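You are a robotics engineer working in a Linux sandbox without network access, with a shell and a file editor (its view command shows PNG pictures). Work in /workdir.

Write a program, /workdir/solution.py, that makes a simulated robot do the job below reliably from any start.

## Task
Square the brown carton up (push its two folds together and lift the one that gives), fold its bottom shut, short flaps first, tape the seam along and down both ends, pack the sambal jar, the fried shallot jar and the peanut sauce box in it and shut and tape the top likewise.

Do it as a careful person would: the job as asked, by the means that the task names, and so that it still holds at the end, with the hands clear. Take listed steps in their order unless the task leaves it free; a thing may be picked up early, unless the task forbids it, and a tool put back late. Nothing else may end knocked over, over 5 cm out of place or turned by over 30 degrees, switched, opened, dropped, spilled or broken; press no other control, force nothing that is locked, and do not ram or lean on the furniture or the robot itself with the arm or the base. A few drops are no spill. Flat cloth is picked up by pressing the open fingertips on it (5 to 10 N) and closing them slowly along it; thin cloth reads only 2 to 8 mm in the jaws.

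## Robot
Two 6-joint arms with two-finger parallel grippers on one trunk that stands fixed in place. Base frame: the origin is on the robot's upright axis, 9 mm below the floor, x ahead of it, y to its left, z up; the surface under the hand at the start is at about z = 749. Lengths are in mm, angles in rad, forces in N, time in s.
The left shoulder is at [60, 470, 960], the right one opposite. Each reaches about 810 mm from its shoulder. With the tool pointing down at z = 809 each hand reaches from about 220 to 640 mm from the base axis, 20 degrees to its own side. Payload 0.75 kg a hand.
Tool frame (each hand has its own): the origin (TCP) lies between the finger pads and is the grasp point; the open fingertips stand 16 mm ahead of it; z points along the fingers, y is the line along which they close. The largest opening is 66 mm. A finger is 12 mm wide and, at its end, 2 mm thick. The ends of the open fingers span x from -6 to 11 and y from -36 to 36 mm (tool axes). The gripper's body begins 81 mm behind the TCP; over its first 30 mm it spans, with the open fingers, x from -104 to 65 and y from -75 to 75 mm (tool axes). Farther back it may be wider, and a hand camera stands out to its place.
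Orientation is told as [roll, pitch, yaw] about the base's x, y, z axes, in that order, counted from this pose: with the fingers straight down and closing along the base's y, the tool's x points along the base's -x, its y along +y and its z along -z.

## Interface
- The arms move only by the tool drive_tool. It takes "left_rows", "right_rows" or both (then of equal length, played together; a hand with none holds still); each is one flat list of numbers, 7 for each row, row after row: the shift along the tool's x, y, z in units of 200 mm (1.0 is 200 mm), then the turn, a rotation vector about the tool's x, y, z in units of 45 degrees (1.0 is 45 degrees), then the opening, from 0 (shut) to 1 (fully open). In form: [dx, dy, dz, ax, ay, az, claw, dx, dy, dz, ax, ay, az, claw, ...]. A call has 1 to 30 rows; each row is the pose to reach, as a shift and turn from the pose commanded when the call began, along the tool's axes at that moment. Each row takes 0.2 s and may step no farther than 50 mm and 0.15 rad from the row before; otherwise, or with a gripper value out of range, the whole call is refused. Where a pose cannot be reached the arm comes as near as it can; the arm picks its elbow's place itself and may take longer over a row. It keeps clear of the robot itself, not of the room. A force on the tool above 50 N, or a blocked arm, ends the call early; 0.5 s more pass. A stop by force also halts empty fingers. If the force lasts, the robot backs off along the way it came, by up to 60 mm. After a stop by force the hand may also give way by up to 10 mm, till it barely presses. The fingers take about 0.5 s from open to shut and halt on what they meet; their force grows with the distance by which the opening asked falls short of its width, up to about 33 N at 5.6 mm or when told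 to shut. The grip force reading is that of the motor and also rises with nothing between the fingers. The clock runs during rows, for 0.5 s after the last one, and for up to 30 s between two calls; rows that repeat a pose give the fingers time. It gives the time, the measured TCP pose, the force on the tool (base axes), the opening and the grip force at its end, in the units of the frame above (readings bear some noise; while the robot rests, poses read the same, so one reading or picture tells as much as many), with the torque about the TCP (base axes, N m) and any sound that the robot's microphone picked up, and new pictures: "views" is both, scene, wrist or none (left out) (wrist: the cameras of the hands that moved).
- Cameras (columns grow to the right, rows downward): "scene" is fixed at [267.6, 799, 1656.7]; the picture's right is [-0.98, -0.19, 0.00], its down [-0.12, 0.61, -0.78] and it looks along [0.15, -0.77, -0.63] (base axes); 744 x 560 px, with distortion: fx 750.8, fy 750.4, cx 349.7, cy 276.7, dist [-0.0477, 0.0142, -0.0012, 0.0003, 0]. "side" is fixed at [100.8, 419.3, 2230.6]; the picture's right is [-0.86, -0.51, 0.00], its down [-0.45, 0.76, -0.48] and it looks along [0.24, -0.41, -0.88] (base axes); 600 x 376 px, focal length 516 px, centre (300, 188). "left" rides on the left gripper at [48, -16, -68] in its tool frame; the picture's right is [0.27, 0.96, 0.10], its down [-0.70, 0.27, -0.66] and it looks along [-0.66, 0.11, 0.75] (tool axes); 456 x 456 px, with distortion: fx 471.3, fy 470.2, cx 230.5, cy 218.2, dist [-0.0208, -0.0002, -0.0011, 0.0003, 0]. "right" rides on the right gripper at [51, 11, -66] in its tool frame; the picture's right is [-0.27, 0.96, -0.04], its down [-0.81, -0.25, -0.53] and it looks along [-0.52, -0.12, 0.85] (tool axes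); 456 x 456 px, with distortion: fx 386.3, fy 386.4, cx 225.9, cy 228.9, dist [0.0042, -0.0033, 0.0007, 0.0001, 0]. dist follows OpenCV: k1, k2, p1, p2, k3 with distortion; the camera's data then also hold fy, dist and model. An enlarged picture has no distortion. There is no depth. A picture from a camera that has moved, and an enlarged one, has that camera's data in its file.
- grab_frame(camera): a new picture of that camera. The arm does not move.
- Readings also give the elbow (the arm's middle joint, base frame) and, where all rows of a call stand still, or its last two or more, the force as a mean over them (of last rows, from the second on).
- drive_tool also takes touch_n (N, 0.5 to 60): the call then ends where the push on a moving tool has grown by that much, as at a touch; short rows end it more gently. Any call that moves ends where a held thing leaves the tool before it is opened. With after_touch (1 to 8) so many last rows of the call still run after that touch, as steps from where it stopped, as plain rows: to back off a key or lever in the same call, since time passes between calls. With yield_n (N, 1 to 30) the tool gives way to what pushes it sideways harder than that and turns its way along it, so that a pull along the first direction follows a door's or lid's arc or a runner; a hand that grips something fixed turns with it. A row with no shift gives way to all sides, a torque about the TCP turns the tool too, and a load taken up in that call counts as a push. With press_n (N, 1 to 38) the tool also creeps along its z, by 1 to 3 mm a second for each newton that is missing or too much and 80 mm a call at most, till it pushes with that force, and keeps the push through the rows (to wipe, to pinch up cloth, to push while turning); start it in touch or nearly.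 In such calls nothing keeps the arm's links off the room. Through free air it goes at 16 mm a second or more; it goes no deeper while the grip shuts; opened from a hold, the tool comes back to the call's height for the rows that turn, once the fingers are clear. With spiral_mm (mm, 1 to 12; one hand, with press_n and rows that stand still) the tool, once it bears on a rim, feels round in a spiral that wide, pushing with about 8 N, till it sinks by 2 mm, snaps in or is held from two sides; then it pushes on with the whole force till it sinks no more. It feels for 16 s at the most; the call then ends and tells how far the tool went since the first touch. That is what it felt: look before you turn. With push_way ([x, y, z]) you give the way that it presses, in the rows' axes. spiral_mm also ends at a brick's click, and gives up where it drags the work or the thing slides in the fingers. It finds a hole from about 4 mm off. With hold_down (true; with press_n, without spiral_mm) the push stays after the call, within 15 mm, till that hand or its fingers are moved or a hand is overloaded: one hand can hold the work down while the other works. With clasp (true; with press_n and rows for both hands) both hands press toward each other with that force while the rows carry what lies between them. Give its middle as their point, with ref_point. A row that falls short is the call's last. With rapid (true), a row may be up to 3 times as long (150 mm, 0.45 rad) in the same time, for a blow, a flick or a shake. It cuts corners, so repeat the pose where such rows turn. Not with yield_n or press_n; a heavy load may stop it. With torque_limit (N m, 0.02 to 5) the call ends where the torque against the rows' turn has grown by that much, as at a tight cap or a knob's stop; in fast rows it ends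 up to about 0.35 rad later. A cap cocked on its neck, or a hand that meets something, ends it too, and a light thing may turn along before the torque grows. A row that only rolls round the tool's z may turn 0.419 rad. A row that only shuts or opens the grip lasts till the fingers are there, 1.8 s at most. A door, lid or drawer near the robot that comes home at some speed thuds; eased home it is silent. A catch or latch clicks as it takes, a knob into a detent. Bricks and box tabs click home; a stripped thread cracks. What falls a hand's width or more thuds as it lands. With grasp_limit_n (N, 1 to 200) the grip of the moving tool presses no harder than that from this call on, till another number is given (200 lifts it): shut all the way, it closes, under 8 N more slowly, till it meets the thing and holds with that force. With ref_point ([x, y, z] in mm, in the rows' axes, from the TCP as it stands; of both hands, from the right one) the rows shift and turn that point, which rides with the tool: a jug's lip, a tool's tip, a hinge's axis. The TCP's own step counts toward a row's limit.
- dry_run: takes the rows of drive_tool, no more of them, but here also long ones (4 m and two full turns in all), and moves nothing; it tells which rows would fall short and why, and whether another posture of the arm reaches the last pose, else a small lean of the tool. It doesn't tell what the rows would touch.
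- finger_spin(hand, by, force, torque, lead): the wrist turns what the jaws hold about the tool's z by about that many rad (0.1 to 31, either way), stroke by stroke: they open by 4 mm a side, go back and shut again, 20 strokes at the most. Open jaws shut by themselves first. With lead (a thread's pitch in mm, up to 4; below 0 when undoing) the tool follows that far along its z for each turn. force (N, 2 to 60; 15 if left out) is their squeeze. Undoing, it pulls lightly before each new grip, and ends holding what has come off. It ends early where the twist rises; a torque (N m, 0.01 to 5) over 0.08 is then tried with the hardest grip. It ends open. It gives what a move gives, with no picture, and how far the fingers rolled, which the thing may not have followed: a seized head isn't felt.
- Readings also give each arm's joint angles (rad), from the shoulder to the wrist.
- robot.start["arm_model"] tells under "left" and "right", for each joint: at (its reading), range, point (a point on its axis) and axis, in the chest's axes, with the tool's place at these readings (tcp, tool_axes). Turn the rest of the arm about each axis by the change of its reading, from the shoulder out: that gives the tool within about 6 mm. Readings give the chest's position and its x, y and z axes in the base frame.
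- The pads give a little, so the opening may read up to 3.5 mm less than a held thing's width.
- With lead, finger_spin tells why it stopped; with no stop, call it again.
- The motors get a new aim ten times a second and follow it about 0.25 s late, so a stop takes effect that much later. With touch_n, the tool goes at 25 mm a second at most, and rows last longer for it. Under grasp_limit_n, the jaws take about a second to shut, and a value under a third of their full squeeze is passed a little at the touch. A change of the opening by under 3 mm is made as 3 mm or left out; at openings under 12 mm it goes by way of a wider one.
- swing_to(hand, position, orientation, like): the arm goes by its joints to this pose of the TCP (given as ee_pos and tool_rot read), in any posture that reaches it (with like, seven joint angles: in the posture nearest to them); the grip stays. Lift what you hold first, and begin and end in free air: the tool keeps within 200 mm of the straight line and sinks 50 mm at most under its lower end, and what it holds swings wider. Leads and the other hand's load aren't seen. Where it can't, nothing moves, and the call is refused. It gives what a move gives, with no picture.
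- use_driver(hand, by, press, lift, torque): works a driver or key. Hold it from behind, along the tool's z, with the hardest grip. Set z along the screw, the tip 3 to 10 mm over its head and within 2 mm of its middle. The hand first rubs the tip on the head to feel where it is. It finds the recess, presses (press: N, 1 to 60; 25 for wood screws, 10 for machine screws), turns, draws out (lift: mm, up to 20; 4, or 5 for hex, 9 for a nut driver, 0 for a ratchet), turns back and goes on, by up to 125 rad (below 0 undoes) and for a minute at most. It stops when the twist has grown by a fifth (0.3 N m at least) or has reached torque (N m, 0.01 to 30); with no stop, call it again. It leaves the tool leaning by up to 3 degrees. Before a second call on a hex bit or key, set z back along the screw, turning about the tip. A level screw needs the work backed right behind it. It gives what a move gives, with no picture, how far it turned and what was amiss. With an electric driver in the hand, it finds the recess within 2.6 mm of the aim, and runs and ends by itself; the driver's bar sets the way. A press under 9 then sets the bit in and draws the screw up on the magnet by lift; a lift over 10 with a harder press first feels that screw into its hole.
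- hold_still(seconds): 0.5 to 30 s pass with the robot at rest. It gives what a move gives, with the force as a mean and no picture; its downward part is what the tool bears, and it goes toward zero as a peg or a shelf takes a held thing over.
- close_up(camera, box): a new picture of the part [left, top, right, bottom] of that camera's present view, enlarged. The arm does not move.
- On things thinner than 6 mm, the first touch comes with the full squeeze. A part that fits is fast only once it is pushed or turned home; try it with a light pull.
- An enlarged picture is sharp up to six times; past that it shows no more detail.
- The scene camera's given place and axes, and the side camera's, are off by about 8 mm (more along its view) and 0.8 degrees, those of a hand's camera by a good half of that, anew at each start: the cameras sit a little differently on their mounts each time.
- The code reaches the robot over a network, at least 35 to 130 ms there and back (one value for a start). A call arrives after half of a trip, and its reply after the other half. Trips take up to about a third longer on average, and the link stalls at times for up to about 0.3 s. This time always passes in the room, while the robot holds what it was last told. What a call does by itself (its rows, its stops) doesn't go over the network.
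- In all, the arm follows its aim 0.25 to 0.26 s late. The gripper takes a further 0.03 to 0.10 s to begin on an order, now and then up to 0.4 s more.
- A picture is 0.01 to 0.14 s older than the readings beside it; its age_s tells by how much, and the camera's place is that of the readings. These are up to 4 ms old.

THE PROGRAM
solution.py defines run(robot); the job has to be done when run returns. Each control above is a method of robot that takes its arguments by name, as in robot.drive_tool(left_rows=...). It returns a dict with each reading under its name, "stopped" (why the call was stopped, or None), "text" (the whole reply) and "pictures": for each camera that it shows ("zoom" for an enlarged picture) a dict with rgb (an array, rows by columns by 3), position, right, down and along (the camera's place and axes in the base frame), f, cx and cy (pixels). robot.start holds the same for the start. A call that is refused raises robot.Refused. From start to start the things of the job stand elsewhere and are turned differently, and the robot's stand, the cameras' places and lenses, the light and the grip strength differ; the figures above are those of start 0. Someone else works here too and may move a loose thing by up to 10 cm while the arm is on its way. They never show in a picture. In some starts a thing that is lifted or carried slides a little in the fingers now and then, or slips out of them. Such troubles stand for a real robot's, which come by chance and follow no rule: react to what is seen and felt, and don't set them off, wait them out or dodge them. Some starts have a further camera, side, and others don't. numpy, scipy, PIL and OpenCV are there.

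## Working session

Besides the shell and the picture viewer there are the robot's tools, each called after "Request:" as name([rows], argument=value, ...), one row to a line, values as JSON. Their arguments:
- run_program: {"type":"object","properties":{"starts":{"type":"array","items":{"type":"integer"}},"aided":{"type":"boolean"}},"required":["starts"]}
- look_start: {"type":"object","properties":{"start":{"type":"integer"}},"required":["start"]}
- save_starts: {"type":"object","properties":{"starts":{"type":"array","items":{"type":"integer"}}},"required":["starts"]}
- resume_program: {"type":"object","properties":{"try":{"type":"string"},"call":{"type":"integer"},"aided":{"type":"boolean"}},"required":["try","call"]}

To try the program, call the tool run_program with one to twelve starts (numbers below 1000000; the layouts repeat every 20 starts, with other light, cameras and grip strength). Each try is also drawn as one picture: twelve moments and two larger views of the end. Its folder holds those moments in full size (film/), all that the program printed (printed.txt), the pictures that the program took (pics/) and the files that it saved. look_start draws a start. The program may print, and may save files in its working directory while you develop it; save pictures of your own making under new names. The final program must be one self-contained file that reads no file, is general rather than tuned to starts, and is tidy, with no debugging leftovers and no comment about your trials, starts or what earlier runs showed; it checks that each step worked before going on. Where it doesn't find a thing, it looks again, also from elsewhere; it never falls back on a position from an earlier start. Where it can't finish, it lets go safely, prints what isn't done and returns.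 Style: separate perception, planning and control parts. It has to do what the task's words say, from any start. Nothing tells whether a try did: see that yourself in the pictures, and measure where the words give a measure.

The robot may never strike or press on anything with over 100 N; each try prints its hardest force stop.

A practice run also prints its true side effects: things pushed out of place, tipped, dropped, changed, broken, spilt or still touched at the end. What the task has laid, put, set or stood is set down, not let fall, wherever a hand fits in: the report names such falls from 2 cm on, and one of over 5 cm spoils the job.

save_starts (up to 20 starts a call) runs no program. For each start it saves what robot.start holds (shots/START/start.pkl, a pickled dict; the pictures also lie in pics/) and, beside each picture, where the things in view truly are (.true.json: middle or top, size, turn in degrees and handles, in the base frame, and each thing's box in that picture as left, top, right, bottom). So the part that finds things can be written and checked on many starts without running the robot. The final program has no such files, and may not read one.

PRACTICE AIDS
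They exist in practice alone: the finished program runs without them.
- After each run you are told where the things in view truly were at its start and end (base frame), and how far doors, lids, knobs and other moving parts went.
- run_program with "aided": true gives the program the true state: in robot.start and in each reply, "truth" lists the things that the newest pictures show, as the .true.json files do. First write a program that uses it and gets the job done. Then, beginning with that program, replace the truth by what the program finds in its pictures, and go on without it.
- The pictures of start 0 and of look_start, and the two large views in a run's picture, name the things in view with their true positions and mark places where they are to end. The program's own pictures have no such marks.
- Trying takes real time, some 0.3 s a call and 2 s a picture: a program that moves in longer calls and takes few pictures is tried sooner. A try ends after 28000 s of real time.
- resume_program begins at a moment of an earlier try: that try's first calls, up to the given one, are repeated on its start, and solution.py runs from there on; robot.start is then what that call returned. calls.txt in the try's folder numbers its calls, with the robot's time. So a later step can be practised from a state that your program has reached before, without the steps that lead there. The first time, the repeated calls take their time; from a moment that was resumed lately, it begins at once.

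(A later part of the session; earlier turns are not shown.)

```bash
cd /workdir && cat src/h_plan.py src/j_job.py
```

```text
# ======================================================================================
# Planning: where things go
# ======================================================================================

# Places (x, y, heading) for the carton at which both arms reach all that a step needs.
SQUARING, FOLDING, TAPING = (420, -45, rad(-85)), (420, 15, rad(-88)), (420, -55, rad(-64))
GUN_AT_EASE = (430, -590, rad(20))
REST = {hand: frame(TOOL_DOWN, (300, -640 * END[hand], 1060)) for hand in HANDS}


def station(place, z):
    return planar(*place[:2], z, place[2])


def work_zone(table):
    """Boxes round what the carton and the hands sweep low over the table."""
    spans = [(SQUARING, (-245, -125, 0), (250, 125, 200)), (SQUARING, (0, -35, 0), (385, 35, 200)),
             (FOLDING, (-165, -140, 0), (165, 125, 200)), (FOLDING, (-232, -78, 55), (232, 78, 200)),
             (FOLDING, (-230, -35, 0), (230, 35, 200)), (FOLDING, (-365, -32, 62), (365, 32, 200)),
             (TAPING, (-125, -90, 0), (125, 90, 200)), (TAPING, (-285, -30, 0), (285, 30, 200))]
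    return [Box.spanning(low, high, station(place, table)) for place, low, high in spans]


def room_round(box, boxes):
    """How far a box is from some others."""
    grid = np.meshgrid(*[np.linspace(-h, h, int(h / 12) + 2) for h in box.half])
    points = apply(box.pose, np.stack(grid, -1).reshape(-1, 3))
    return min(other.distance(points).min() for other in boxes)


def spots(scene, good, boxes, xs, ys):
    """Poses on the bare table for a good, each with the room that it has there."""
    boxes = boxes + scene.boxes("table", good.name)
    for x, y, yaw in itertools.product(xs, ys, (0,) if good.round else (0, np.pi / 2)):
        there = replace(good, pose=planar(x, y, scene.table, yaw))
        spheres = there.spheres()
        inside = (scene.bare(spheres[:, :3]) - spheres[:, 3]).min()
        if inside > 0:
            yield min(inside, room_round(there.box(), boxes)), there


def plan_parking(scene, arm):
    """For each good a place out of the work zone at which an arm reaches it straight from above."""
    zone, options = work_zone(scene.table), []
    for good in scene.goods.values():
        found = [(min(room_round(good.box(), zone), 32), good)]
        found += [(min(room, 30) - norm(there.pose[:3, 3] - good.pose[:3, 3]) / 200, there)
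                  for room, there in spots(scene, good, zone, range(280, 620, 16), range(120, 480, 16))]
        found = [(room, there) for room, there in found if 270 < norm(level(there.pose[:3, 3] - arm.shoulder)) < 550]
        options.append(sorted(found, key=lambda option: -option[0])[:160])
    if not all(options):
        raise Trouble("there is no room to set the goods aside")
    rooms = list(np.ix_(*[[room for room, _ in found] for found in options]))
    spheres = [np.array([there.spheres() for _, there in found]) for found in options]
    for i, j in itertools.combinations(range(len(options)), 2):
        a, b = spheres[i][:, None, :, None], spheres[j][None, :, None]
        between = (norm(a[..., :2] - b[..., :2]) - a[..., 3] - b[..., 3]).min((2, 3))
        between -= 0 if options[i][0][1].round and options[j][0][1].round else 15
        rooms.append(np.minimum(between, 32).reshape(np.broadcast_shapes(rooms[i].shape, rooms[j].shape)))
    worth = sum(-np.exp(-room / 5) for room in rooms)
    return [found[k][1] for found, k in zip(options, np.unravel_index(worth.argmax(), worth.shape))]


def plan_handover(scene, good):
    """A place between both arms for a good that only one of them reaches."""
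    found = list(spots(scene, good, [], range(330, 520, 16), range(-60, 130, 16)))
    if not found:
        raise Trouble(f"there is no room to pass the {good.name} on")
    return max(found, key=lambda spot: min(spot[0], 40) - norm(spot[1].pose[:2, 3] - (400, 20)) / 10)[1]


def plan_gun_aside(scene):
    """The nearest pose toward the right arm's side at which the gun is out of the work zone."""
    poses = [blend(scene.gun.pose, station(GUN_AT_EASE, scene.table), t) for t in (0, .4, .6, .8, 1)]
    zone = work_zone(scene.table)
    return max(poses, key=lambda pose: min(15, *(room_round(box, zone) for box in Gun(pose).boxes())))


def plan_drag(scene):
    """Poses of the flat carton's base on its way to where it is squared up, turning it where there is room."""
    start, goal = scene.carton.base(scene.table), station(SQUARING, scene.table)
    middle, boxes = shift(BLANK.OFFSET * X), scene.boxes("table", "carton")

    def way(lateness):
        return [frame(blend(start, goal, t ** lateness)[:3, :3], blend(start @ middle, goal @ middle, t)[:3, 3])
                for t in np.linspace(0, 1, 9)]

    def room(poses):
        return sum(min(20, room_round(Box(pose, vec(*BLANK.HALF, 10)), boxes)) for pose in poses)

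    return max(map(way, (1, 3, .5)), key=room)


# ======================================================================================
# Planning: how the hands take hold and move
# ======================================================================================

@dataclass
class Reach:
    """Tool poses for one hand, how well its arm goes through them, and its posture at the first."""
    rating: float
    posture: np.ndarray
    poses: list


def best_reach(space, ways, room=20.):
    return max((Reach(*space.rate(poses, room), poses) for poses in ways), key=lambda reach: reach.rating)


def grasp_of(good, yaw, tilt):
    """Tool pose round a good's top, with the fingers swung by a tilt toward a direction of its frame."""
    depth = (14 if good.round else 19) * (1 - tilt / 6)
    return good.pose @ spin(2, yaw) @ tips_at(vec(5 * np.sin(tilt), 0, good.size[2] - depth), aim(lean(X, tilt), y=Y))


def plan_grasp(space, good, tilt):
    """The way down to a good: from high above it, by just above it, to round it."""
    outward = heading(good.pose[:3, 3] - space.arm.shoulder) - heading(good.pose[:, 0])
    yaws = outward + rad([0, 30, -30, 60, -60, 90, -90, 135, -135]) if good.round else wrap(vec(0, np.pi) - outward) + outward
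    grasps = [grasp_of(good, yaw, tilt) for yaw in sorted(yaws, key=lambda yaw: abs(yaw - outward))]
    return best_reach(space, [[shift(z * UP) @ grasp for z in (110, 42, 0)] for grasp in grasps], 15)


def plan_carry(space, good, there):
    """The ways down to a good and to a new place for it."""
    tilts = rad([0, 20, 40, 55])
    plans = [(plan_grasp(space, good, tilt), plan_grasp(space, there, tilt)) for tilt in tilts]
    return max(zip(plans, tilts), key=lambda plan: min(r.rating for r in plan[0]) * (1 - plan[1] / 2))[0]


def plan_packing(space, carton, good, slot):
    """The ways down to a good and into the carton, and the good as packed.

    The box stands across the middle (slot 0), a jar at each end (slots -1 and 1). The hand's
    wide parts stay over the side whose flap is bent open.
    """
    inner = Carton.HALF[0] - Carton.BOARD / 2
    place = (slot * (inner - max(good.size[0] / 2, 28) - 5), -18) if slot else (0, -12)
    floor = 2 * Carton.BOARD - Carton.OUTER[2]
    there = replace(good, pose=carton.pose @ planar(*place, floor, heading(slot * X if slot else -Y)))
    plans = []
    for tilt in rad([15, 22, 30] if slot > 0 else [0]):
        grasp, inward = grasp_of(there, 0, tilt), -slot * carton.pose[:3, 0]
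        way = [shift(z * UP + d * inward) @ grasp for z, d in ((190, 22), (90, 22), (55, 0), (0, 0))]
        plans.append((plan_grasp(space, good, tilt), best_reach(space, [way], 4)))
    return *max(plans, key=lambda plan: min(reach.rating for reach in plan)), there


def stop_pose(base, tilt, height=0.):
    """The left hand with its fingertips' edges at the flat carton's left fold."""
    R = aim(lean(X, tilt), x=-X)
    return base @ tips_at(vec(-114, 0, height) - 6 * R[:, 0], R)


def scoop_pose(base, place, height, toward):
    """The right hand, pointing in a direction, with its outer fingertip at a place along the flat carton."""
    R = aim(toward, x=-Y)
    return base @ tips_at(vec(place, 0, height) + OPENING / 2 * R[:, 1], R)


def turning_path(start, goal, roll, lift):
    """Poses of the carton from one to another, lifted and rolled about its length by an angle on the way."""
    top = max(start[2, 3], goal[2, 3]) + lift
    raised = [shift((top - pose[2, 3]) * UP) @ pose for pose in (start, goal @ spin(0, -roll))]
    shares = np.linspace(0, 1, 3 + int(abs(roll) / .3))
    return [start, *[blend(*raised, t) @ spin(0, t * roll) for t in shares], goal]


def clasp_poses(hand, path, line, offset):
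    """Tool poses that bring the open fingertips to a short wall of the carton, keep them there along its path, and leave.

    The fingertips lie along a line, at an offset from the wall's middle (both in the carton's
    frame). The hand rocks about that line, so that at either end it comes from a little above,
    or else from its own arm's side. From farther above it would slip.
    """
    inward = -END[hand] * X

    def rock(pose):
        toward = heading(pose[:3, :3] @ inward)
        aside = np.clip(wrap(END[hand] * rad(75) - toward), -.2, .2)
        wish = pose[:3, :3].T @ lean(along(toward + aside), rad(81))
        return np.arctan2(np.cross(inward, wish) @ line, inward @ wish)

    rocks = np.linspace(rock(path[0]), rock(path[-1]), len(path) - 2)
    poses = [pose @ tips_at(offset - (Carton.OUTER[0] + 6 * abs(np.sin(r))) * inward, expm(r * line) @ aim(inward, y=line))
             for pose, r in zip(path, [rocks[0], *rocks, rocks[-1]])]
    come, leave = (END[hand] * pose[:3, 0] for pose in (path[0], path[-1]))
    return [shift(22 * come + 10 * UP) @ poses[0], *poses, shift(12 * leave) @ poses[-1], shift(35 * leave + 50 * UP) @ poses[-1]]


def plan_clasp(spaces, start, goal, rolls, lift, holds):
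    """Each hand's reach for carrying the carton between both, with the best of some rolls and holds (line, offset)."""
    plans = []
    for roll, (line, offset) in itertools.product(rolls, holds):
        path = turning_path(start, goal, roll, lift)
        plans.append({h: best_reach(spaces[h], [clasp_poses(h, path, way, offset) for way in (line, -line)], 8) for h in HANDS})
    return max(plans, key=lambda plan: min(reach.rating for reach in plan.values()))


def straddle_pose(carton, hand, place, roll, opening):
    """A hand with its lower fingertip over a short flap and its upper finger outside the far long flap.

    place is that fingertip's distance from the carton's middle and its height over the long flaps' hinges.
    """
    end, pitch = END[hand], rad(32)
    across = np.cos(roll) * Y + np.sin(roll) * vec(-end * np.sin(pitch), 0, np.cos(pitch))
    lower = vec(end * place[0], 28, Carton.HINGE[1] + place[1])
    return carton.pose @ tips_at(lower + across * (opening / 2 + 1), aim(lean(-end * X, np.pi / 2 - pitch), y=end * across))


def on_short_flap(angle, lever):
    """The place of a fingertip on a short flap's outer face."""
    return 100 - lever * np.sin(angle) + 5 * np.cos(angle), -3.8 + lever * np.cos(angle) + 5 * np.sin(angle)


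def flap_poses(carton, side, angles, point, R):
    """Tool poses (axes R in the carton's frame) with the fingertips at a point of a flap's frame as it turns."""
    return [tips_at(apply(carton.flap(side, angle), point), carton.pose[:3, :3] @ R) for angle in angles]


def astride_pose(carton, height):
    """The left hand with one fingertip on each long flap."""
    return carton.pose @ tips_at(vec(-55, 0, 53.6 + height), aim(lean(X, rad(30)), x=-X))


def steadying_pose(carton, height):
    """The left hand on the shut carton's far edge, beside the gun's way."""
    return carton.pose @ tips_at(vec(-70, 58 + height / 2, 53.6 + height),
                                 aim(lean(along(rad(-50)), rad(60)), x=-UP)) @ spin(2, rad(270))


def taping_pose(carton, place, height, pitch):
    """Tool pose that hangs the gun over the seam, with its roller's axis at a place along the carton and a height."""
    R = np.c_[-UP, X, -Y] @ spin(2, -pitch)[:3, :3]
    return carton.pose @ frame(R, vec(place, 0, height) - R @ Gun.ROLLER)


def gun_lift(gun, table, ease):
    """Poses of the gun from lying to hanging from its handle.

    Lifted flat it would tip in the fingers, so it is first slid toward where the arm is at
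    ease, and stood up on its roll's rim.
    """
    spot = blend(gun.pose, station(GUN_AT_EASE, table), ease)

    def rolled(angle, height=2.):
        return shift(height * UP) @ spot @ about(Gun.ROLL + Gun.ROLL_RADIUS * Y, -rad(angle) * X)

    return [gun.pose, *map(rolled, (0, 20, 40, 60)), rolled(80, 60), rolled(90, 170) @ about(Gun.GRASP[:3, 3], rad(60) * UP)]


def plan_gun_lift(space, gun, table):
    """The way down to the gun and on with it until it hangs."""
    reaches = []
    for ease in (0, .35, .7, 1):
        poses = [pose @ Gun.GRASP for pose in gun_lift(gun, table, ease)]
        reaches.append(best_reach(space, [[shift(70 * UP) @ poses[0], *poses]], 15))
    return max(reaches, key=lambda reach: min(reach.rating, .6))

# ======================================================================================
# The job
# ======================================================================================

class Job:
    def __init__(self, rig, eyes):
        self.rig, self.eyes, self.scene = rig, eyes, eyes.scene
        self.skills = Skills(rig, eyes)

    def set_goods_aside(self):
        scene, skills = self.scene, self.skills
        places = plan_parking(scene, self.rig.arms["left"])
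        shoulder = self.rig.arms["left"].shoulder
        for there in sorted(places, key=lambda g: (not g.round, norm(scene.goods[g.name].pose[:3, 3] - shoulder))):
            name = there.name
            if there is scene.goods[name]:
                continue
            reaches = plan_carry(skills.space("left", name), scene.goods[name], there)
            if min(reach.rating for reach in reaches) < .15:
                between = plan_handover(scene, scene.goods[name])
                self.eyes.rest("left")
                skills.carry("right", name, *plan_carry(skills.space("right", name), scene.goods[name], between), between)
                self.eyes.rest("right")
                reaches = plan_carry(skills.space("left", name), scene.goods[name], there)
            skills.carry("left", name, *reaches, there)
        self.eyes.rest("left")

    def set_gun_aside(self):
        self.scene.gun_home = self.scene.gun.pose
        goal = plan_gun_aside(self.scene)
        if gap(goal, self.scene.gun.pose)[0] > 1:
            self.skills.slide_gun(goal)

    def fetch_carton(self):
        for _ in range(3):
            distance, angle = gap(self.scene.carton.base(0), station(SQUARING, 0))
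            if distance < 25 and angle < rad(10):
                return
            self.skills.drag_carton()
            self.eyes.find_carton()

    def square_up(self):
        self.skills.square_carton()
        self.eyes.find_carton()

    def turn_bottom_up(self):
        self.skills.clasp_carton(station(FOLDING, self.scene.table + Carton.RIM), [-np.pi / 2], 40, [(UP, 10 * Y)])
        self.eyes.find_carton()

    def fold(self):
        self.skills.fold_flaps()
        self.eyes.find_carton()

    def to_taping(self):
        empty = not self.scene.packed
        self.skills.clasp_carton(station(TAPING, self.scene.carton.pose[2, 3]), [0], 15 * empty, [(Y, (5 if empty else 20) * UP)], 8 if empty else 11)
        self.eyes.find_carton()

    def tape(self):
        self.skills.tape_seam()
        self.eyes.find_carton()

    def turn_upright(self):
        goal = station(FOLDING, self.scene.table + Carton.OUTER[2]) @ spin(0, np.pi)
        self.skills.clasp_carton(goal, [np.pi, -np.pi], 40, [(Y, -15 * UP)])
        self.scene.carton = self.scene.carton.turned_over()
        self.eyes.find_carton()

    def open_up(self):
        self.skills.open_near_flap()
        self.eyes.find_carton()

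    def pack(self):
        scene = self.scene
        self.eyes.rest("right")
        for good, slot in zip(sorted(scene.goods.values(), key=lambda g: g.round), (0, 1, -1)):
            self.skills.carry("left", good.name, *plan_packing(self.skills.space("left", good.name, opening=56), scene.carton, good, slot))
            scene.packed.append(good.name)
            self.eyes.find_carton()

    def put_gun_back(self):
        if gap(self.scene.gun_home, self.scene.gun.pose)[0] > 25:
            self.skills.clasp_carton(station(FOLDING, self.scene.carton.pose[2, 3]), [0], 0, [(Y, 20 * UP)], 11)
            self.skills.slide_gun(self.scene.gun_home)
        for hand in HANDS:
            self.eyes.rest(hand)

    def steps(self):
        return [self.set_goods_aside, self.set_gun_aside, self.fetch_carton, self.square_up, self.turn_bottom_up,
                self.fold, self.to_taping, self.tape, self.turn_upright, self.open_up, self.pack, self.fold,
                self.to_taping, self.tape, self.put_gun_back]
```

```bash
cd /workdir && cat src/i_skills.py
```

```text
# ======================================================================================
# Control: the skills
# ======================================================================================

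class Skills:
    """What the hands do to the things. Each skill begins and ends with empty hands in free air."""

    def __init__(self, rig, eyes):
        self.rig, self.eyes, self.scene = rig, eyes, eyes.scene

    def space(self, hand, *but, opening=OPENING):
        """What a hand has to keep clear of while it works on some things."""
        other = OTHER[hand]
        return Space(self.rig, hand, self.scene.boxes(*but), self.rig.arms[other].joints(REST[other]), opening)

    def begin(self, hand, reach, opening=None, but=(), speed=220.):
        """Bring a hand to the first pose of a reach."""
        if reach.rating <= 0:
            raise Trouble(f"the {hand} hand cannot reach its work")
        if opening is not None:
            self.rig.open(hand, opening)
        travel(self.rig, hand, reach.posture, self.scene.boxes(*but), speed)

    def begin_at_carton(self, hand, poses, opening):
        self.begin(hand, best_reach(self.space(hand, "carton", *self.scene.packed, opening=opening), [poses]), opening)

    # ---- The goods

    def carry(self, hand, name, pick, put, there):
        """Take a good by one reach and set it down by another."""
        rig = self.rig
        if put.rating <= 0:
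            raise Trouble(f"the {name} cannot be set down where it should")
        planned = self.scene.goods[name].pose
        self.begin(hand, pick, OPENING)
        rig.move({hand: pick.poses[1]}, settle=True)
        good = self.eyes.check_good(name, hand)
        above, hover, grasp = (good.pose @ inv(planned) @ pose for pose in pick.poses)
        rig.move({hand: [hover, grasp]}, 50)
        width = rig.grip(hand, 20 if good.round else 15)
        if not .6 * good.size[1] < width < good.size[1] + 8:
            raise Trouble(f"the fingers missed the {name}")
        rig.take(hand, good.spheres(), .2, good.box().pose[:3, 3])
        rig.move({hand: above})
        rig.check_hold(hand, width)
        self.begin(hand, put, but=[name], speed=160)
        rig.settle(hand)
        rig.move({hand: [*put.poses[1:-1], shift(14 * UP) @ put.poses[-1]]}, 90)
        rig.check_hold(hand, width)
        rig.move({hand: put.poses[-1]}, 30, push={hand: -4 * UP})
        rig.release(hand, min(width + 14, OPENING))
        self.scene.goods[name] = replace(good, pose=there.pose)
        rig.move({hand: put.poses[-2::-1]}, 120)

    # ---- The flat carton

    def drag_carton(self):
        """Slide the flat carton under the fingertips to where it is squared up."""
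        rig, way = self.rig, plan_drag(self.scene)
        holds = [tips_at(vec(0, 0, 10 + 6 * np.sin(tilt)), aim(lean(Y, tilt), y=side * X))
                 for tilt in rad([0, 14]) for side in (-1, 1)]
        reach = best_reach(self.space("right", "carton"),
                           [[shift(40 * UP) @ way[0] @ hold, *[pose @ hold for pose in way]] for hold in holds], 8)
        self.begin("right", reach, OPENING)
        rig.settle("right")
        self.eyes.check_carton()
        rig.move({"right": reach.poses[1]}, 40)
        rig.press({"right": -8 * UP})
        rig.move({"right": reach.poses[2:]}, 70)
        self.scene.carton = Carton.lying(station(SQUARING, self.scene.table), self.scene.carton.skew)
        rig.relax("right")
        rig.move_by("right", 70 * UP)

    def square_carton(self):
        """Push the folds together, lift the right one and lay the tube over till its creases keep it square."""
        rig, base = self.rig, self.scene.carton.base(self.scene.table)
        length = base[:3, 0]

        def low(place, height):
            return scoop_pose(base, place, height, lean(-X, rad(45)))

        def swung(angle, toward, rise=2.6):
            return scoop_pose(base, hinge + 140 * np.cos(rad(angle)), rise + 140 * np.sin(rad(angle)), toward)

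        stop = [stop_pose(base, rad(tilt)) for tilt in (24, 32, 42, 50, 50)]
        self.begin_at_carton("left", [shift(40 * UP) @ stop[0]], OPENING)
        self.begin_at_carton("right", [low(262, 40)], OPENING)
        rig.settle(*HANDS)
        self.eyes.check_carton()
        rig.move({"left": stop[0], "right": low(262, 1.4)}, 40)
        rig.press({"left": -10 * UP, "right": -5 * UP})
        base = shift(np.clip(rig.lag("right")[2], -4, 4) * UP) @ base
        rig.move({"right": low(262, 16)}, 40, push={"right": 0 * UP})
        rig.move({"right": low(252, 7.5)}, 40, settle=True)
        rig.move({"right": low(234, 7.5)}, 30)
        hinge = 94 + rig.lag("right") @ length
        for angle, force in ((3, 10), (6, 14), (12, 13), (20, 9), (32, 5)):
            rig.move({"right": swung(angle, lean(-X, rad(45)))}, 40, push={"right": -force * length})
        for (angle, force, tilt), pose in zip(((50, 3, 35), (70, 2, 22), (85, 2, 12), (98, 2, 5)), stop[1:]):
            rig.move({"left": pose, "right": swung(angle, lean(-X, rad(tilt)))}, 50,
                     push={"left": -4 * UP, "right": -force * length})
        rig.move({"right": swung(98, -UP)}, 50, push={"right": -2 * length - 10 * UP})
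        rig.relax("left")
        rig.move_by("left", 150 * UP - 130 * length)
        over = [swung(angle, lean(Y, rad(15)), 6) for angle in np.linspace(100, 133, 6)]
        rig.move({"right": over[1:]}, 50, push={"right": -length - 4 * UP})
        rig.wait(12)
        rig.move({"right": over[::-1]}, 50, push={"right": -2 * UP})
        rig.move({"right": swung(96, lean(Y, rad(15)), 26)}, 50, push={"right": 0 * UP})
        rig.move_by("right", 50 * UP)
        self.scene.carton = Carton.lying(self.scene.carton.base(self.scene.table), 0.)

    # ---- The squared carton

    def clasp_carton(self, goal, rolls, lift, holds, force=8.):
        """Take the carton by its short walls between both hands and set it down at a pose."""
        rig, start = self.rig, self.scene.carton.pose
        spaces = {h: self.space(h, "carton", *self.scene.packed, opening=60) for h in HANDS}
        plan = plan_clasp(spaces, start, goal, rolls, lift, holds)

        def part(index):
            return {h: plan[h].poses[index] for h in HANDS}

        def squeeze(pose):
            return {h: -force * END[h] * pose[:3, 0] for h in HANDS}

        for hand in HANDS:
            self.begin(hand, plan[hand], 60)
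        rig.settle(*HANDS)
        self.eyes.check_carton()
        rig.move(part(1), 40)
        rig.press(squeeze(start))
        rig.move(part(2), 60)
        rig.move(part(slice(3, -3)), 80, push=squeeze(goal))
        rig.move(part(-3), 50)
        self.scene.carton = replace(self.scene.carton, pose=goal)
        rig.relax(*HANDS)
        rig.move(part(slice(-2, None)), 60)

    def fold_flaps(self):
        """Fold the upper short flaps in and the long ones over them, and hold those down till their creases set.

        Short flaps that are let go spring up and block the long ones. So each hand holds one
        down with a finger while its other finger brings the far long flap over it.
        """
        rig, carton = self.rig, self.scene.carton
        length = carton.pose[:3, 0]

        def straddle(hand, keys):
            return [straddle_pose(carton, hand, place, rad(roll), opening) for place, roll, opening in keys]

        def both(keys, inward, down):
            rig.move({h: straddle(h, keys) for h in HANDS}, 40, opening=keys[-1][2],
                     push={h: -END[h] * inward * length - down * UP for h in HANDS})

        def short(*arc):
            return [(on_short_flap(rad(angle), lever), 12, OPENING) for angle, lever in arc]

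        def withdraw(hand):
            rig.move({hand: straddle(hand, [(held, 78, 60)])}, 40, opening=60, push={hand: -5 * UP})
            rig.move({hand: straddle(hand, [((84, 8), 78, 60)])}, 30, push={hand: 0 * UP})
            rig.move({hand: straddle(hand, [((135, 22), 78, 60), ((150, 90), 60, 60)])}, 80)

        def lay_flat(hand, side, first, offset, toward):
            angles = np.linspace(first, np.pi / 2, int((np.pi / 2 - first) / .3) + 2)
            clear = 22 + 30 * max(0, -np.sin(first))
            ways = []
            for R in (aim(toward, x=-UP), aim(toward, x=UP)):
                near = flap_poses(carton, side, [first], (clear, offset, 56), R)[0]
                ways.append([near @ shift(-45 * UP), near, *flap_poses(carton, side, angles, (6, offset, 50), R)])
            reach = best_reach(self.space(hand, "carton", *self.scene.packed, opening=0), ways)
            self.begin(hand, reach, 0)
            rig.settle(hand)
            rig.move({hand: reach.poses[1:3]}, 60)
            for pose, angle in zip(reach.poses[3:], angles[1:]):
                rig.move({hand: pose}, 60, push={hand: -3 * carton.flap(side, angle)[:3, 0]})
            rig.press({hand: -11 * UP})

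        held, first = (74, -4), [((135, 40), 12, OPENING)]
        for hand in HANDS:
            self.begin_at_carton(hand, straddle(hand, first + [(held, 12, OPENING), (held, 78, 42)]), OPENING)
        rig.settle(*HANDS)
        self.eyes.check_carton()
        both(short((0, 45)), 0, 0)
        both(short((20, 45)), 3.5, 1)
        both(short((35, 43), (50, 40)), 3, 3.5)
        both(short((65, 36), (80, 30), (100, 26)), -1, 9)
        both([(held, 43, OPENING)], 0, 10)
        both([(held, 66, 56)], 0, 11)
        both([(held, 78, 42)], 0, 11)
        near_flap = carton.flaps[UPPER, NEAR]
        carton.flaps[UPPER] = rad(90), rad(52), rad(90), near_flap
        rig.press({"right": -14 * UP})
        withdraw("left")
        lay_flat("left", NEAR, near_flap, 0, lean(along(rad(45)), rad(42)))
        carton.flaps[UPPER, NEAR] = rad(90)
        withdraw("right")
        carton.flaps[UPPER, FAR] = rad(30)
        lay_flat("right", FAR, rad(30), -45, lean(along(rad(190)), rad(42)))
        rig.wait(12)
        rig.move({h: flap_poses(carton, side, rad([75, 60, 45]), (8, offset, 50), inv(carton.pose)[:3, :3] @ rig.goal(h)[:3, :3])
                  for h, side, offset in (("left", NEAR, 0), ("right", FAR, -45))}, 40, push={h: 0 * UP for h in HANDS})
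        rig.move({h: shift(50 * UP + 40 * END[h] * length) @ rig.goal(h) for h in HANDS})
        carton.flaps[UPPER] = rad([88, 52, 88, 52])

    def open_near_flap(self):
        """Bend the near long flap outward to let a hand in, holding the carton by the far one."""
        rig, carton = self.rig, self.scene.carton
        pinch = flap_poses(carton, FAR, [carton.flaps[UPPER, FAR]], (0, 15, 26), aim(lean(X, rad(20)), y=Y))[0]
        first, R = carton.flaps[UPPER, NEAR], aim(lean(-X, rad(35)), y=-Y)
        angles = np.linspace(first, rad(-100), 7)
        outside = shift(-OPENING / 2 * carton.pose[:3, 1])
        inside, *arc = (outside @ pose for pose in flap_poses(carton, NEAR, [first], (-20, 5, 55), R)
                        + flap_poses(carton, NEAR, angles, (-3, 5, 55), R))
        self.begin_at_carton("left", [shift(75 * UP) @ pinch, pinch], 50)
        self.begin_at_carton("right", [shift(45 * UP) @ inside, *arc], OPENING)
        rig.settle(*HANDS)
        self.eyes.check_carton()
        rig.move({"left": pinch, "right": inside}, 70)
        rig.grip("left")
        rig.move({"left": pinch, "right": arc[0]}, 50, push={"left": -6 * UP})
        for pose, angle in zip(arc[1:], angles[1:]):
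            force = 3.5 * carton.flap(NEAR, angle)[:3, 0]
            rig.move({"left": pinch, "right": pose}, 50, push={"left": -6 * UP - level(force), "right": force})
        rig.wait(10)
        rig.move({"left": [pinch] * 4, "right": arc[-2:-6:-1]}, 50, push={"left": -3 * UP, "right": 0 * UP})
        rig.release("left", 50)
        rig.move({h: shift(80 * UP) @ rig.goal(h) for h in HANDS})
        carton.flaps[UPPER, NEAR] = rad(-58)

    # ---- The tape gun

    def grip_gun(self, reach):
        """Shut the right hand on the gun's handle, by a reach that was planned for the gun as last seen."""
        self.begin("right", reach, 44)
        self.rig.settle("right")
        grasp = self.eyes.check_gun().pose @ Gun.GRASP
        self.rig.move({"right": [shift(50 * UP) @ grasp, grasp]}, 50)
        width = self.rig.grip("right")
        if not 15 < width < 28:
            raise Trouble("the fingers missed the gun's handle")
        return width

    def leave_gun(self, pose):
        self.rig.release("right", 44)
        self.scene.gun = Gun(pose)
        self.rig.move_by("right", 80 * UP)

    def slide_gun(self, goal):
        """Slide the gun over the table to a pose."""
        way = [blend(self.scene.gun.pose, goal, t) @ Gun.GRASP for t in np.linspace(0, 1, 5)]
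        self.grip_gun(best_reach(self.space("right", "gun", opening=44), [[shift(70 * UP) @ way[0], *way]]))
        self.rig.move({"right": way[1:]}, 80)
        self.leave_gun(goal)

    def tape_seam(self):
        """Tape up the far end, along the seam and down the near end, cut the tape and lay the gun down again."""
        rig, scene, carton = self.rig, self.scene, self.scene.carton
        gun = scene.gun
        lift = plan_gun_lift(self.space("right", "gun", opening=44), gun, scene.table)
        width = self.grip_gun(lift)
        rig.take("right", scene.gun.spheres(), Gun.MASS, apply(scene.gun.pose, Gun.BALANCE), apply(scene.gun.pose, Gun.ROLLER))
        scene.gun = None
        rig.move({"right": lift.poses[2:]}, 90)
        rig.check_hold("right", width)
        hanging, grasp = rig.drives["right"].goal, self.eyes.gun_in_hand()

        def poses(keys):
            return [taping_pose(carton, place, height, rad(pitch)) @ grasp for place, height, pitch in keys]

        def roll(keys, inward=0., down=0., speed=30):
            rig.move({"right": poses(keys)}, speed, push={"right": -inward * np.sign(keys[-1][0]) * carton.pose[:3, 0] - down * UP})

        wall, top = Carton.OUTER[0] + Gun.ROLLER_RADIUS, 51.6 + Gun.ROLLER_RADIUS
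        self.begin_at_carton("left", [astride_pose(carton, 55), astride_pose(carton, 0)], OPENING)
        rig.settle("left")
        self.eyes.check_carton()
        rig.move({"left": astride_pose(carton, 0)}, 40, push={"left": -14 * UP})
        carton.flaps[UPPER] = np.pi / 2
        way = poses([(wall + 28, 4, -4), (wall, top, -4), (-95, top, -15), (-wall, 56, -60), (-wall, 10, -60)])
        self.begin("right", best_reach(self.space("right", "carton", *scene.packed, opening=width), [way]), speed=150)
        rig.settle("right")
        roll([(wall, 4, -4)])
        roll([(wall, 4, -4)], 4)
        roll([(wall, 26, -4)], 4, -1)
        roll([(wall, 52, -4)], 4, -1)
        roll([(111.6, 60.5, -4)], 3.5, 2.3)
        roll([(107.4, 63, -4), (101, top, -4)], 1, 5)
        roll([(80, top, -5)], 0, 8)
        roll([(7, top, -10)], 0, 8)
        rig.move({"left": shift(70 * UP - 40 * carton.pose[:3, 0]) @ rig.goal("left")}, 50, push={"left": 0 * UP})
        self.begin_at_carton("left", [steadying_pose(carton, 33), steadying_pose(carton, 0)], 0)
        rig.settle("left")
        rig.move({"left": steadying_pose(carton, 0)}, 40)
        rig.press({"left": -12 * UP})
        roll([(-45, top, -12)], 0, 8)
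        roll([(-97, top, -15)], 0, 8)
        roll([(-97, top, -15)], 0, 3)
        roll([(-98, top, -35), (-100, 66, -55)], 0, 3, 60)
        for key, inward, down in (((-108, 66, -55), 0, 2), ((-116, 66, -55), 0, 1), ((-122, 62, -58), 0, 0), ((-116, 56, -60), 1, 0)):
            roll([key], inward, down, 20)
        for height, force in zip(np.linspace(54, 10, 6), (3.5, 5, 5.5, 5.5, 5.5, 5.5)):
            roll([(-wall, height, -60)], force, 0, 20)
        for pitch in (-48, -40, -32):
            roll([(-wall, 10, pitch)], 5, 0, 30)
        roll([(-128, 10, -35)])
        roll([(-145, 130, -25)], speed=100)
        rig.relax("left")
        rig.move({"left": steadying_pose(carton, 70)})
        travel(rig, "right", hanging, scene.boxes(), 150)
        rig.move({"right": [pose @ inv(Gun.GRASP) @ grasp for pose in lift.poses[:0:-1]]}, 80)
        self.leave_gun(gun.pose)
```

```bash
cd /workdir && cat src/dev.py exp/stub.py tmp/off.py tmp/mock.py
```

```text
# ---------------- development helpers ----------------
import pickle, time, sys, os, builtins, traceback, io
np.set_printoptions(precision=1, suppress=True, linewidth=200)
def print(*a,f='log.txt'):
    for name in {f,'trace.txt'}:
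        with open(name,'a') as o: builtins.print(*a,file=o)
def ints(v): return '('+','.join(str(int(round(x))) for x in v)+')'
class Tap:
    """wraps the robot: counts calls, keeps the truth"""
    def __init__(s,robot,n=0):
        s._r=robot; s.n=n; s.truth={}; s.start=robot.start; s.Refused=robot.Refused; s.rig=None; s._note(robot.start)
    def _note(s,r):
        for t in r.get('truth',[]): s.truth[t['name']]=dict(t,n=s.n)
        odd=[l for l in r['text'].split('\n') if not l.startswith(('left_','right_','chest','time','stops so far','taken')) and 'joints allow' not in l and 'times; it has' not in l and not l.startswith('heard: rip') and l]
        if odd: print('  !!',s.n,odd)
    def __getattr__(s,name):
        f=getattr(s._r,name)
        def call(**kw):
            s.n+=1; r=f(**kw); s._note(r)
            if s.rig and name in('drive_tool','hold_still'):
                s.rig.reading=r; st=[x for x in traceback.extract_stack() if x.name in SKILLS][-1:]
                o=f'[{s.n}] '+''.join(f'{x.name[:6]}:{x.lineno} ' for x in st)+cstate(s)
                for h in HANDS:
                    if h+'_rows' in kw: o+=f" |{h[0]} e{ints(s.rig.lag(h))} p{ints(s.rig.drives[h].push)} o{s.rig.opening(h):.0f}"
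                if s.rig.drives['right'].held is not None and len(s.rig.drives['right'].held)>5: o+=gstate(s)
                print(o,r.get('heard') or '',f='trace.txt')
            return r
        return call
SKILLS=[n for n in vars(Skills) if n not in('begin','begin_at_carton','space')]
def fresh(tap): return {k[13:]:t for k,t in tap.truth.items() if k.startswith('brown carton') and t['n']==tap.n}
def true_carton(tap):
    """Carton with z toward its top; None if too little is in view"""
    T=fresh(tap); A={k[13:]:t for k,t in tap.truth.items() if k.startswith('brown carton')}
    ws=sorted([(t['n'],rad(90-(180-t['now'] if k=='back wall' else t['now']))) for k,t in A.items() if k.endswith('wall')]); sk=ws[-1][1] if ws else rad(88)
    sn,cs=np.sin(sk),np.cos(sk)
    loc={'front':(0,71.8),'back':(140*sn,70-140*cs-1.8),'left':(-100+70*sn-1.8*cs,70-70*cs-1.8*sn),'right':(100+70*sn+1.8*cs,70-70*cs+1.8*sn)}; P,Q=[],[]
    for k,t in T.items():
        w=k.split()
        if k=='': P.append((0,71.8,0)); Q.append(t['centre'])
        elif w[-1]=='wall': P.append((*loc[w[0]],0)); Q.append(t['centre'])
        elif w[-1]=='flap': P.append((*loc[w[0]],(48 if w[0] in('front','back') else 44.2)*(1 if w[1]=='top' else -1))); Q.append(t['pivot'])
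    P,Q=np.array(P,float),np.array(Q,float)
    if len(P)<3 or np.linalg.svd(P-P.mean(0))[1][1]<15:
        c=T.get('')
        return Carton.lying(planar(*c['centre'][:2],c['centre'][2]-1.8,rad(c['yaw'])),sk) if c and c['centre'][2]-c['foot_top_z'][0]<5 else None
    R=Rotation.align_vectors(Q-Q.mean(0),P-P.mean(0))[0].as_matrix()
    fl=rad([[A.get(f'{s} {e} flap',{'now':0})['now'] for s in('right','front','left','back')] for e in('top','bottom')])
    K=Carton(frame(R,Q.mean(0)-R@P.mean(0)),fl)
    if R[2,2]<.7: K=K.turned_over(); K.skew=sk
    return K
def cstate(tap):
    K=true_carton(tap)
    if K is None: return 'C?'
    return f'C{ints(K.pose[:3,3])} y{deg(heading(K.pose[:,0])):.0f} t{deg(np.arccos(np.clip(K.pose[2,2],-1,1))):.0f} s{deg(K.skew):.0f} f{ints(deg(K.flaps[0]))}'
def true_gun_in_hand(tap):
    g=tap.truth.get('red tape gun')
    if not g or g['n']!=tap.n: return None
    G=tap.rig.tool('right')@inv(Gun.GRASP); c=apply(inv(G),g['centre']); d=c-apply(inv(G),g['handles'][0])
    a=heading(d)-heading((93,18.5)); b=-np.arctan2(d[2],93)
    return shift(c)@spin(2,a)@spin(1,b)@shift(0,0,-29),deg([a,b])
def gstate(tap):
    K=true_carton(tap); D=true_gun_in_hand(tap); G=tap.rig.tool('right')@inv(Gun.GRASP); V=inv(K.pose) if K else np.eye(4)
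    return f' rigid{ints(apply(V@G,Gun.ROLLER))}'+(f' true{ints(apply(V@G@D[0],Gun.ROLLER))} tw{ints(D[1])}' if D else '')
def save_view(v,name,points=(),scale=1):
    im=v.rgb[...,::-1].copy()
    if len(points): im[v.room==0]=im[v.room==0]*.7+np.array([60,0,0])
    if scale!=1: im=cv2.resize(im,None,fx=scale,fy=scale,interpolation=cv2.INTER_CUBIC)
    for P,col in zip(points,((255,0,0),(0,255,0),(0,0,255))):
        for a in (v.project(P)+.5)*scale-.5:
            if np.abs(a).max()<5000: cv2.circle(im,tuple(np.round(a).astype(int)),1,col,-1)
    cv2.imwrite(name+'.png',im)
class Pk(pickle.Pickler):
    def persistent_id(s,o):
        if isinstance(o,type) and globals().get(o.__name__) is o and o.__module__==Rig.__module__: return o.__name__
        if isinstance(o,Tap): return '*robot'
class Un(pickle.Unpickler):
    def persistent_load(s,p): return s.robot if p=='*robot' else globals()[p]
def keep(name,obj):
    with open(name+'.pkl','wb') as f: Pk(f).dump(obj)
def fetch(path,robot=None):
    u=Un(open(path,'rb')); u.robot=robot; return u.load()
GOODS=('fried shallot jar','sambal jar','peanut sauce box')
def things(tap):
    return ' '.join(f"{n.split()[-2][:4]}{ints(t['centre'])}t{t['tilt']}" for n,t in tap.truth.items() if n in GOODS+('red tape gun',))
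def _vget(s): return {k:v for k,v in vars(s).items() if k not in('colour','room','cache')}|{'clear':np.packbits(s.room>0,1)}
def _vset(s,d):
    clear=np.unpackbits(d.pop('clear'),1)[:,:d['rgb'].shape[1]]; T=d['told']
    View.__init__(s,dict(rgb=d['rgb'],f=1,cx=1,cy=1,right=T[:3,0],down=T[:3,1],along=T[:3,2],position=T[:3,3]),d['camera']); vars(s).update(d); s.set_clear(clear)
View.__getstate__=_vget; View.__setstate__=_vset
UNKNOWN=[Box.spanning((150,-1200,0),(1500,900,850)),Box.spanning((620,-800,0),(1500,400,1040)),Box.spanning((700,-1200,0),(1500,900,2040))]
EDGES=[(385,290),(430,350),(400,230),(560,210),(430,320),(420,260),(375,330),(400,340),(335,350),(340,380),(410,280),(520,265),(340,280),(540,390),(455,280),(430,230),(485,200),(400,220),(390,270),(560,340)]
class Bare:
    def __init__(s,e): s.e=e
    def __call__(s,p): return np.minimum(s.e[0]-p[...,1],p[...,0]-s.e[1]+(280-p[...,1])*.1)
class TrueEyes:
    def __init__(s,rig,tap):
        s.rig,s.tap=rig,tap; s.cams=cams=Cameras(rig,tap.start); s.scene=Scene(740,UNKNOWN)
        for h in HANDS: rig.restart(h)
        for h in HANDS: s.rest(h)
        s.peek(); T=tap.truth; table=T['sambal jar']['foot_top_z'][0]
        s.tb=tb=true_carton(tap).base(table)@shift(70,0,0)
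        views=[cams.enlarge(c,tb[:3,3],260) for c in cams.wide]
        for h in HANDS:
            vp=viewpoints(cams,Space(rig,h,UNKNOWN),tb[:3,3],(330,560),60,steepest=-.55)
            for q in most_varied(vp,7,rig.drives[h].goal):
                try: travel(rig,h,q,UNKNOWN); views.append(cams.take(h,6))
                except Trouble as e: print('skip',e)
            s.rest(h)
        pose,good=calibrate(cams,views,tb); print('calibrated',len(good),len(views),'blank err',pose[:3,3]-tb[:3,3])
        s.off=shift(pose[:3,3]-tb[:3,3]); s.scene.table=pose[2,3]
        keep('calib',(views,cams,tb)); V=[cams.take(c) for c in cams.wide]
        for h,pts in(('left',((380,290),(480,60))),('right',((430,-620),(520,-300)))):
            for p in pts: V+=s.look(h,vec(*p,table),-UP,560)
            s.rest(h)
        s.note('survey',V)
        sys.path.insert(0,'/workdir/tmp'); from lay import truth
        k=min(range(20),key=lambda k:norm(vec(*truth(k)['sambal jar']['centre'][:2])-T['sambal jar']['centre'][:2])); s.scene.bare=Bare(EDGES[k]); s.scene.fixtures=[]
        if 'carton leaflet' in T: t=T['carton leaflet']; s.scene.fixtures.append(Box(planar(*t['centre'],rad(t['yaw'])),vec(*t['size'])/2))
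        if 'checked tea towel' in T: t=T['checked tea towel']; (x,y),(a,b),an=cv2.minAreaRect(np.float32(t['corners']+t['own_corners'])[:,:2].copy()); s.scene.fixtures.append(Box(planar(x,y,table,rad(an)),vec(a/2,b/2,75)))
        s.find_carton(); s.check_gun()
        for n in GOODS: s.check_good(n)
    def look(s,h,target,ray,d):
        try: travel(s.rig,h,viewpoint(s.cams,Space(s.rig,h,s.scene.boxes()),target,ray,d),s.scene.boxes())
        except Trouble as e: print('no view',e); return []
        return [s.cams.take(h)]
    def note(s,kind,V,*more):
        keep(f'see{s.tap.n:03}_{kind}',dict(views=V,scene=s.scene,off=s.off,truth=s.tap.truth,true=true_carton(s.tap),more=more,n=s.tap.n))
    def peek(s):
        for c in s.cams.wide: s.tap.grab_frame(camera=c)
    def rest(s,h): travel(s.rig,h,s.rig.arms[h].joints(REST[h]),s.scene.boxes())
    def check_good(s,n,hand=None):
        if hand: s.note('good',[s.cams.take(hand)],n)
        t=s.tap.truth[n]; g=s.scene.goods[n]=Good(n,s.off@planar(*t['centre'][:2],t['foot_top_z'][0],rad(t['yaw'])*('box' in n)),vec(*t['size']),'jar' in n) if n not in s.scene.goods else \
            replace(s.scene.goods[n],pose=s.off@planar(*t['centre'][:2],t['foot_top_z'][0],(lambda y:y+wrap(rad(t['yaw'])-y,np.pi)*('box' in n))(heading(s.scene.goods[n].pose[:,0]))))
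        return g
    def check_gun(s):
        t=s.tap.truth['red tape gun']
        if s.scene.gun: s.note('gun',[s.cams.take('right')]); t=s.tap.truth['red tape gun']
        s.scene.gun=Gun(s.off@planar(*t['centre'][:2],t['foot_top_z'][0],rad(t['yaw']))); return s.scene.gun
    def gun_in_hand(s): return Gun.GRASP
    def check_carton(s): s.note('check',[s.cams.take(h) for h in HANDS if s.rig.drives[h].held is None and norm(s.rig.tips(h)-s.scene.carton.pose[:3,3])<330])
    def find_carton(s):
        if s.scene.carton:
            c=s.scene.carton.bounds().pose[:3,3]; V=[]
            for h in HANDS: s.rig.open(h,66) if 0 else 0; V+=s.look(h,c,lean(along(END[h]*rad(72)),rad(42)),430)
            if 'side' in s.cams.wide: V.append(s.cams.enlarge('side',c,230))
            s.note('carton',V)
        else: s.look('right',s.tb[:3,3],-UP,500)
        K=true_carton(s.tap)
        if K is None: s.tap.grab_frame(camera='scene'); K=true_carton(s.tap)
        K.pose=s.off@K.pose; b=K.base(s.scene.table)
        s.scene.carton=Carton.lying(b,K.skew) if K.pose[2,2]<.7 else Carton(b@shift(0,0,50 if K.pose[2,3]-b[2,3]<80 else Carton.RIM),K.flaps,K.skew)
def run(robot):
    if RESUME:
        tap=Tap(robot); job,i,tap.n,T=fetch('/workdir/runs/'+RESUME,tap); tap.truth={**T,**{k:dict(t,n=tap.n) for k,t in tap.truth.items()}}; job.rig.reading=robot.start
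    else:
        tap=Tap(robot); rig=Rig(tap); job=Job(rig,TrueEyes(rig,tap)); i=0
    tap.rig=job.rig
    for i,step in list(enumerate(job.steps()))[i:STOP]:
        keep(f'state{tap.n}',(job,i,tap.n,tap.truth)); t0=time.time(); n0=tap.n
        try: step()
        except Exception as e:
            print(f'{n0}-{tap.n} {step.__name__} FAILED',repr(e),[(f.name,f.lineno) for f in traceback.extract_tb(e.__traceback__)[1:]],cstate(tap)); keep('fail',(job,i,tap.n,tap.truth)); job.eyes.peek(); return
        print(f'{n0}-{tap.n} {step.__name__} {time.time()-t0:.0f}s',cstate(tap),things(tap) if i in(0,1,7,10,13,14) else '')
import pickle,os,numpy as np
os.makedirs('/tmp/mock',exist_ok=True); _p=print
exec(compile(open('/workdir/solution.py').read(),'/workdir/solution.py','exec')); print=lambda *a,f=0,**k:_p(*a,**k)
def load(path): return fetch('/workdir/runs/'+path)[0]
"""offline dry run with a perfect robot and a world that follows the plans: python3 tmp/mock.py RUN/stateN.pkl ..."""
exec(open('/workdir/tmp/off.py').read()); os.chdir('/tmp/mock')
Rig.joints=lambda s,h: s.drives[h].goal
Rig.opening=lambda s,h: s.drives[h].claw*66 or s.w
def _grip(s,h,force=200): s.drives[h].claw=0; s.w=21 if force==200 else 44; return s.w
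def _open(s,h,o): s.drives[h].claw=o/66; s.w=0 if s.drives['right'].held is None else s.w
Rig.grip=_grip; Rig.open=_open; Rig.w=0
class R:
    Refused=KeyError
    def __getattr__(s,n): return lambda **k: dict(stopped=None,text='',heard='')
class E:
    def __init__(s,job): s.rig,s.scene=job.rig,job.scene
    def rest(s,h): travel(s.rig,h,s.rig.arms[h].joints(REST[h]),s.scene.boxes())
    def check_good(s,n,h): return s.scene.goods[n]
    def check_gun(s): return s.scene.gun
    def gun_in_hand(s): return Gun.GRASP
    def __getattr__(s,n): return lambda *a,**k:None
for path in sys.argv[1:]:
    job,i,n,T=fetch('/workdir/runs/'+path,R()); job.eyes=job.skills.eyes=E(job); t0=time.time(); o=''
    for step in job.steps()[i:]:
        try: step()
        except Exception as e:
            o=f'FAIL {step.__name__} {e!r} {[(f.name,f.lineno) for f in traceback.extract_tb(e.__traceback__)[1:]]}'; keep('fail',(job,)) if 0 else 0; break
    print(path,o or 'mock ok',round(time.time()-t0))
```

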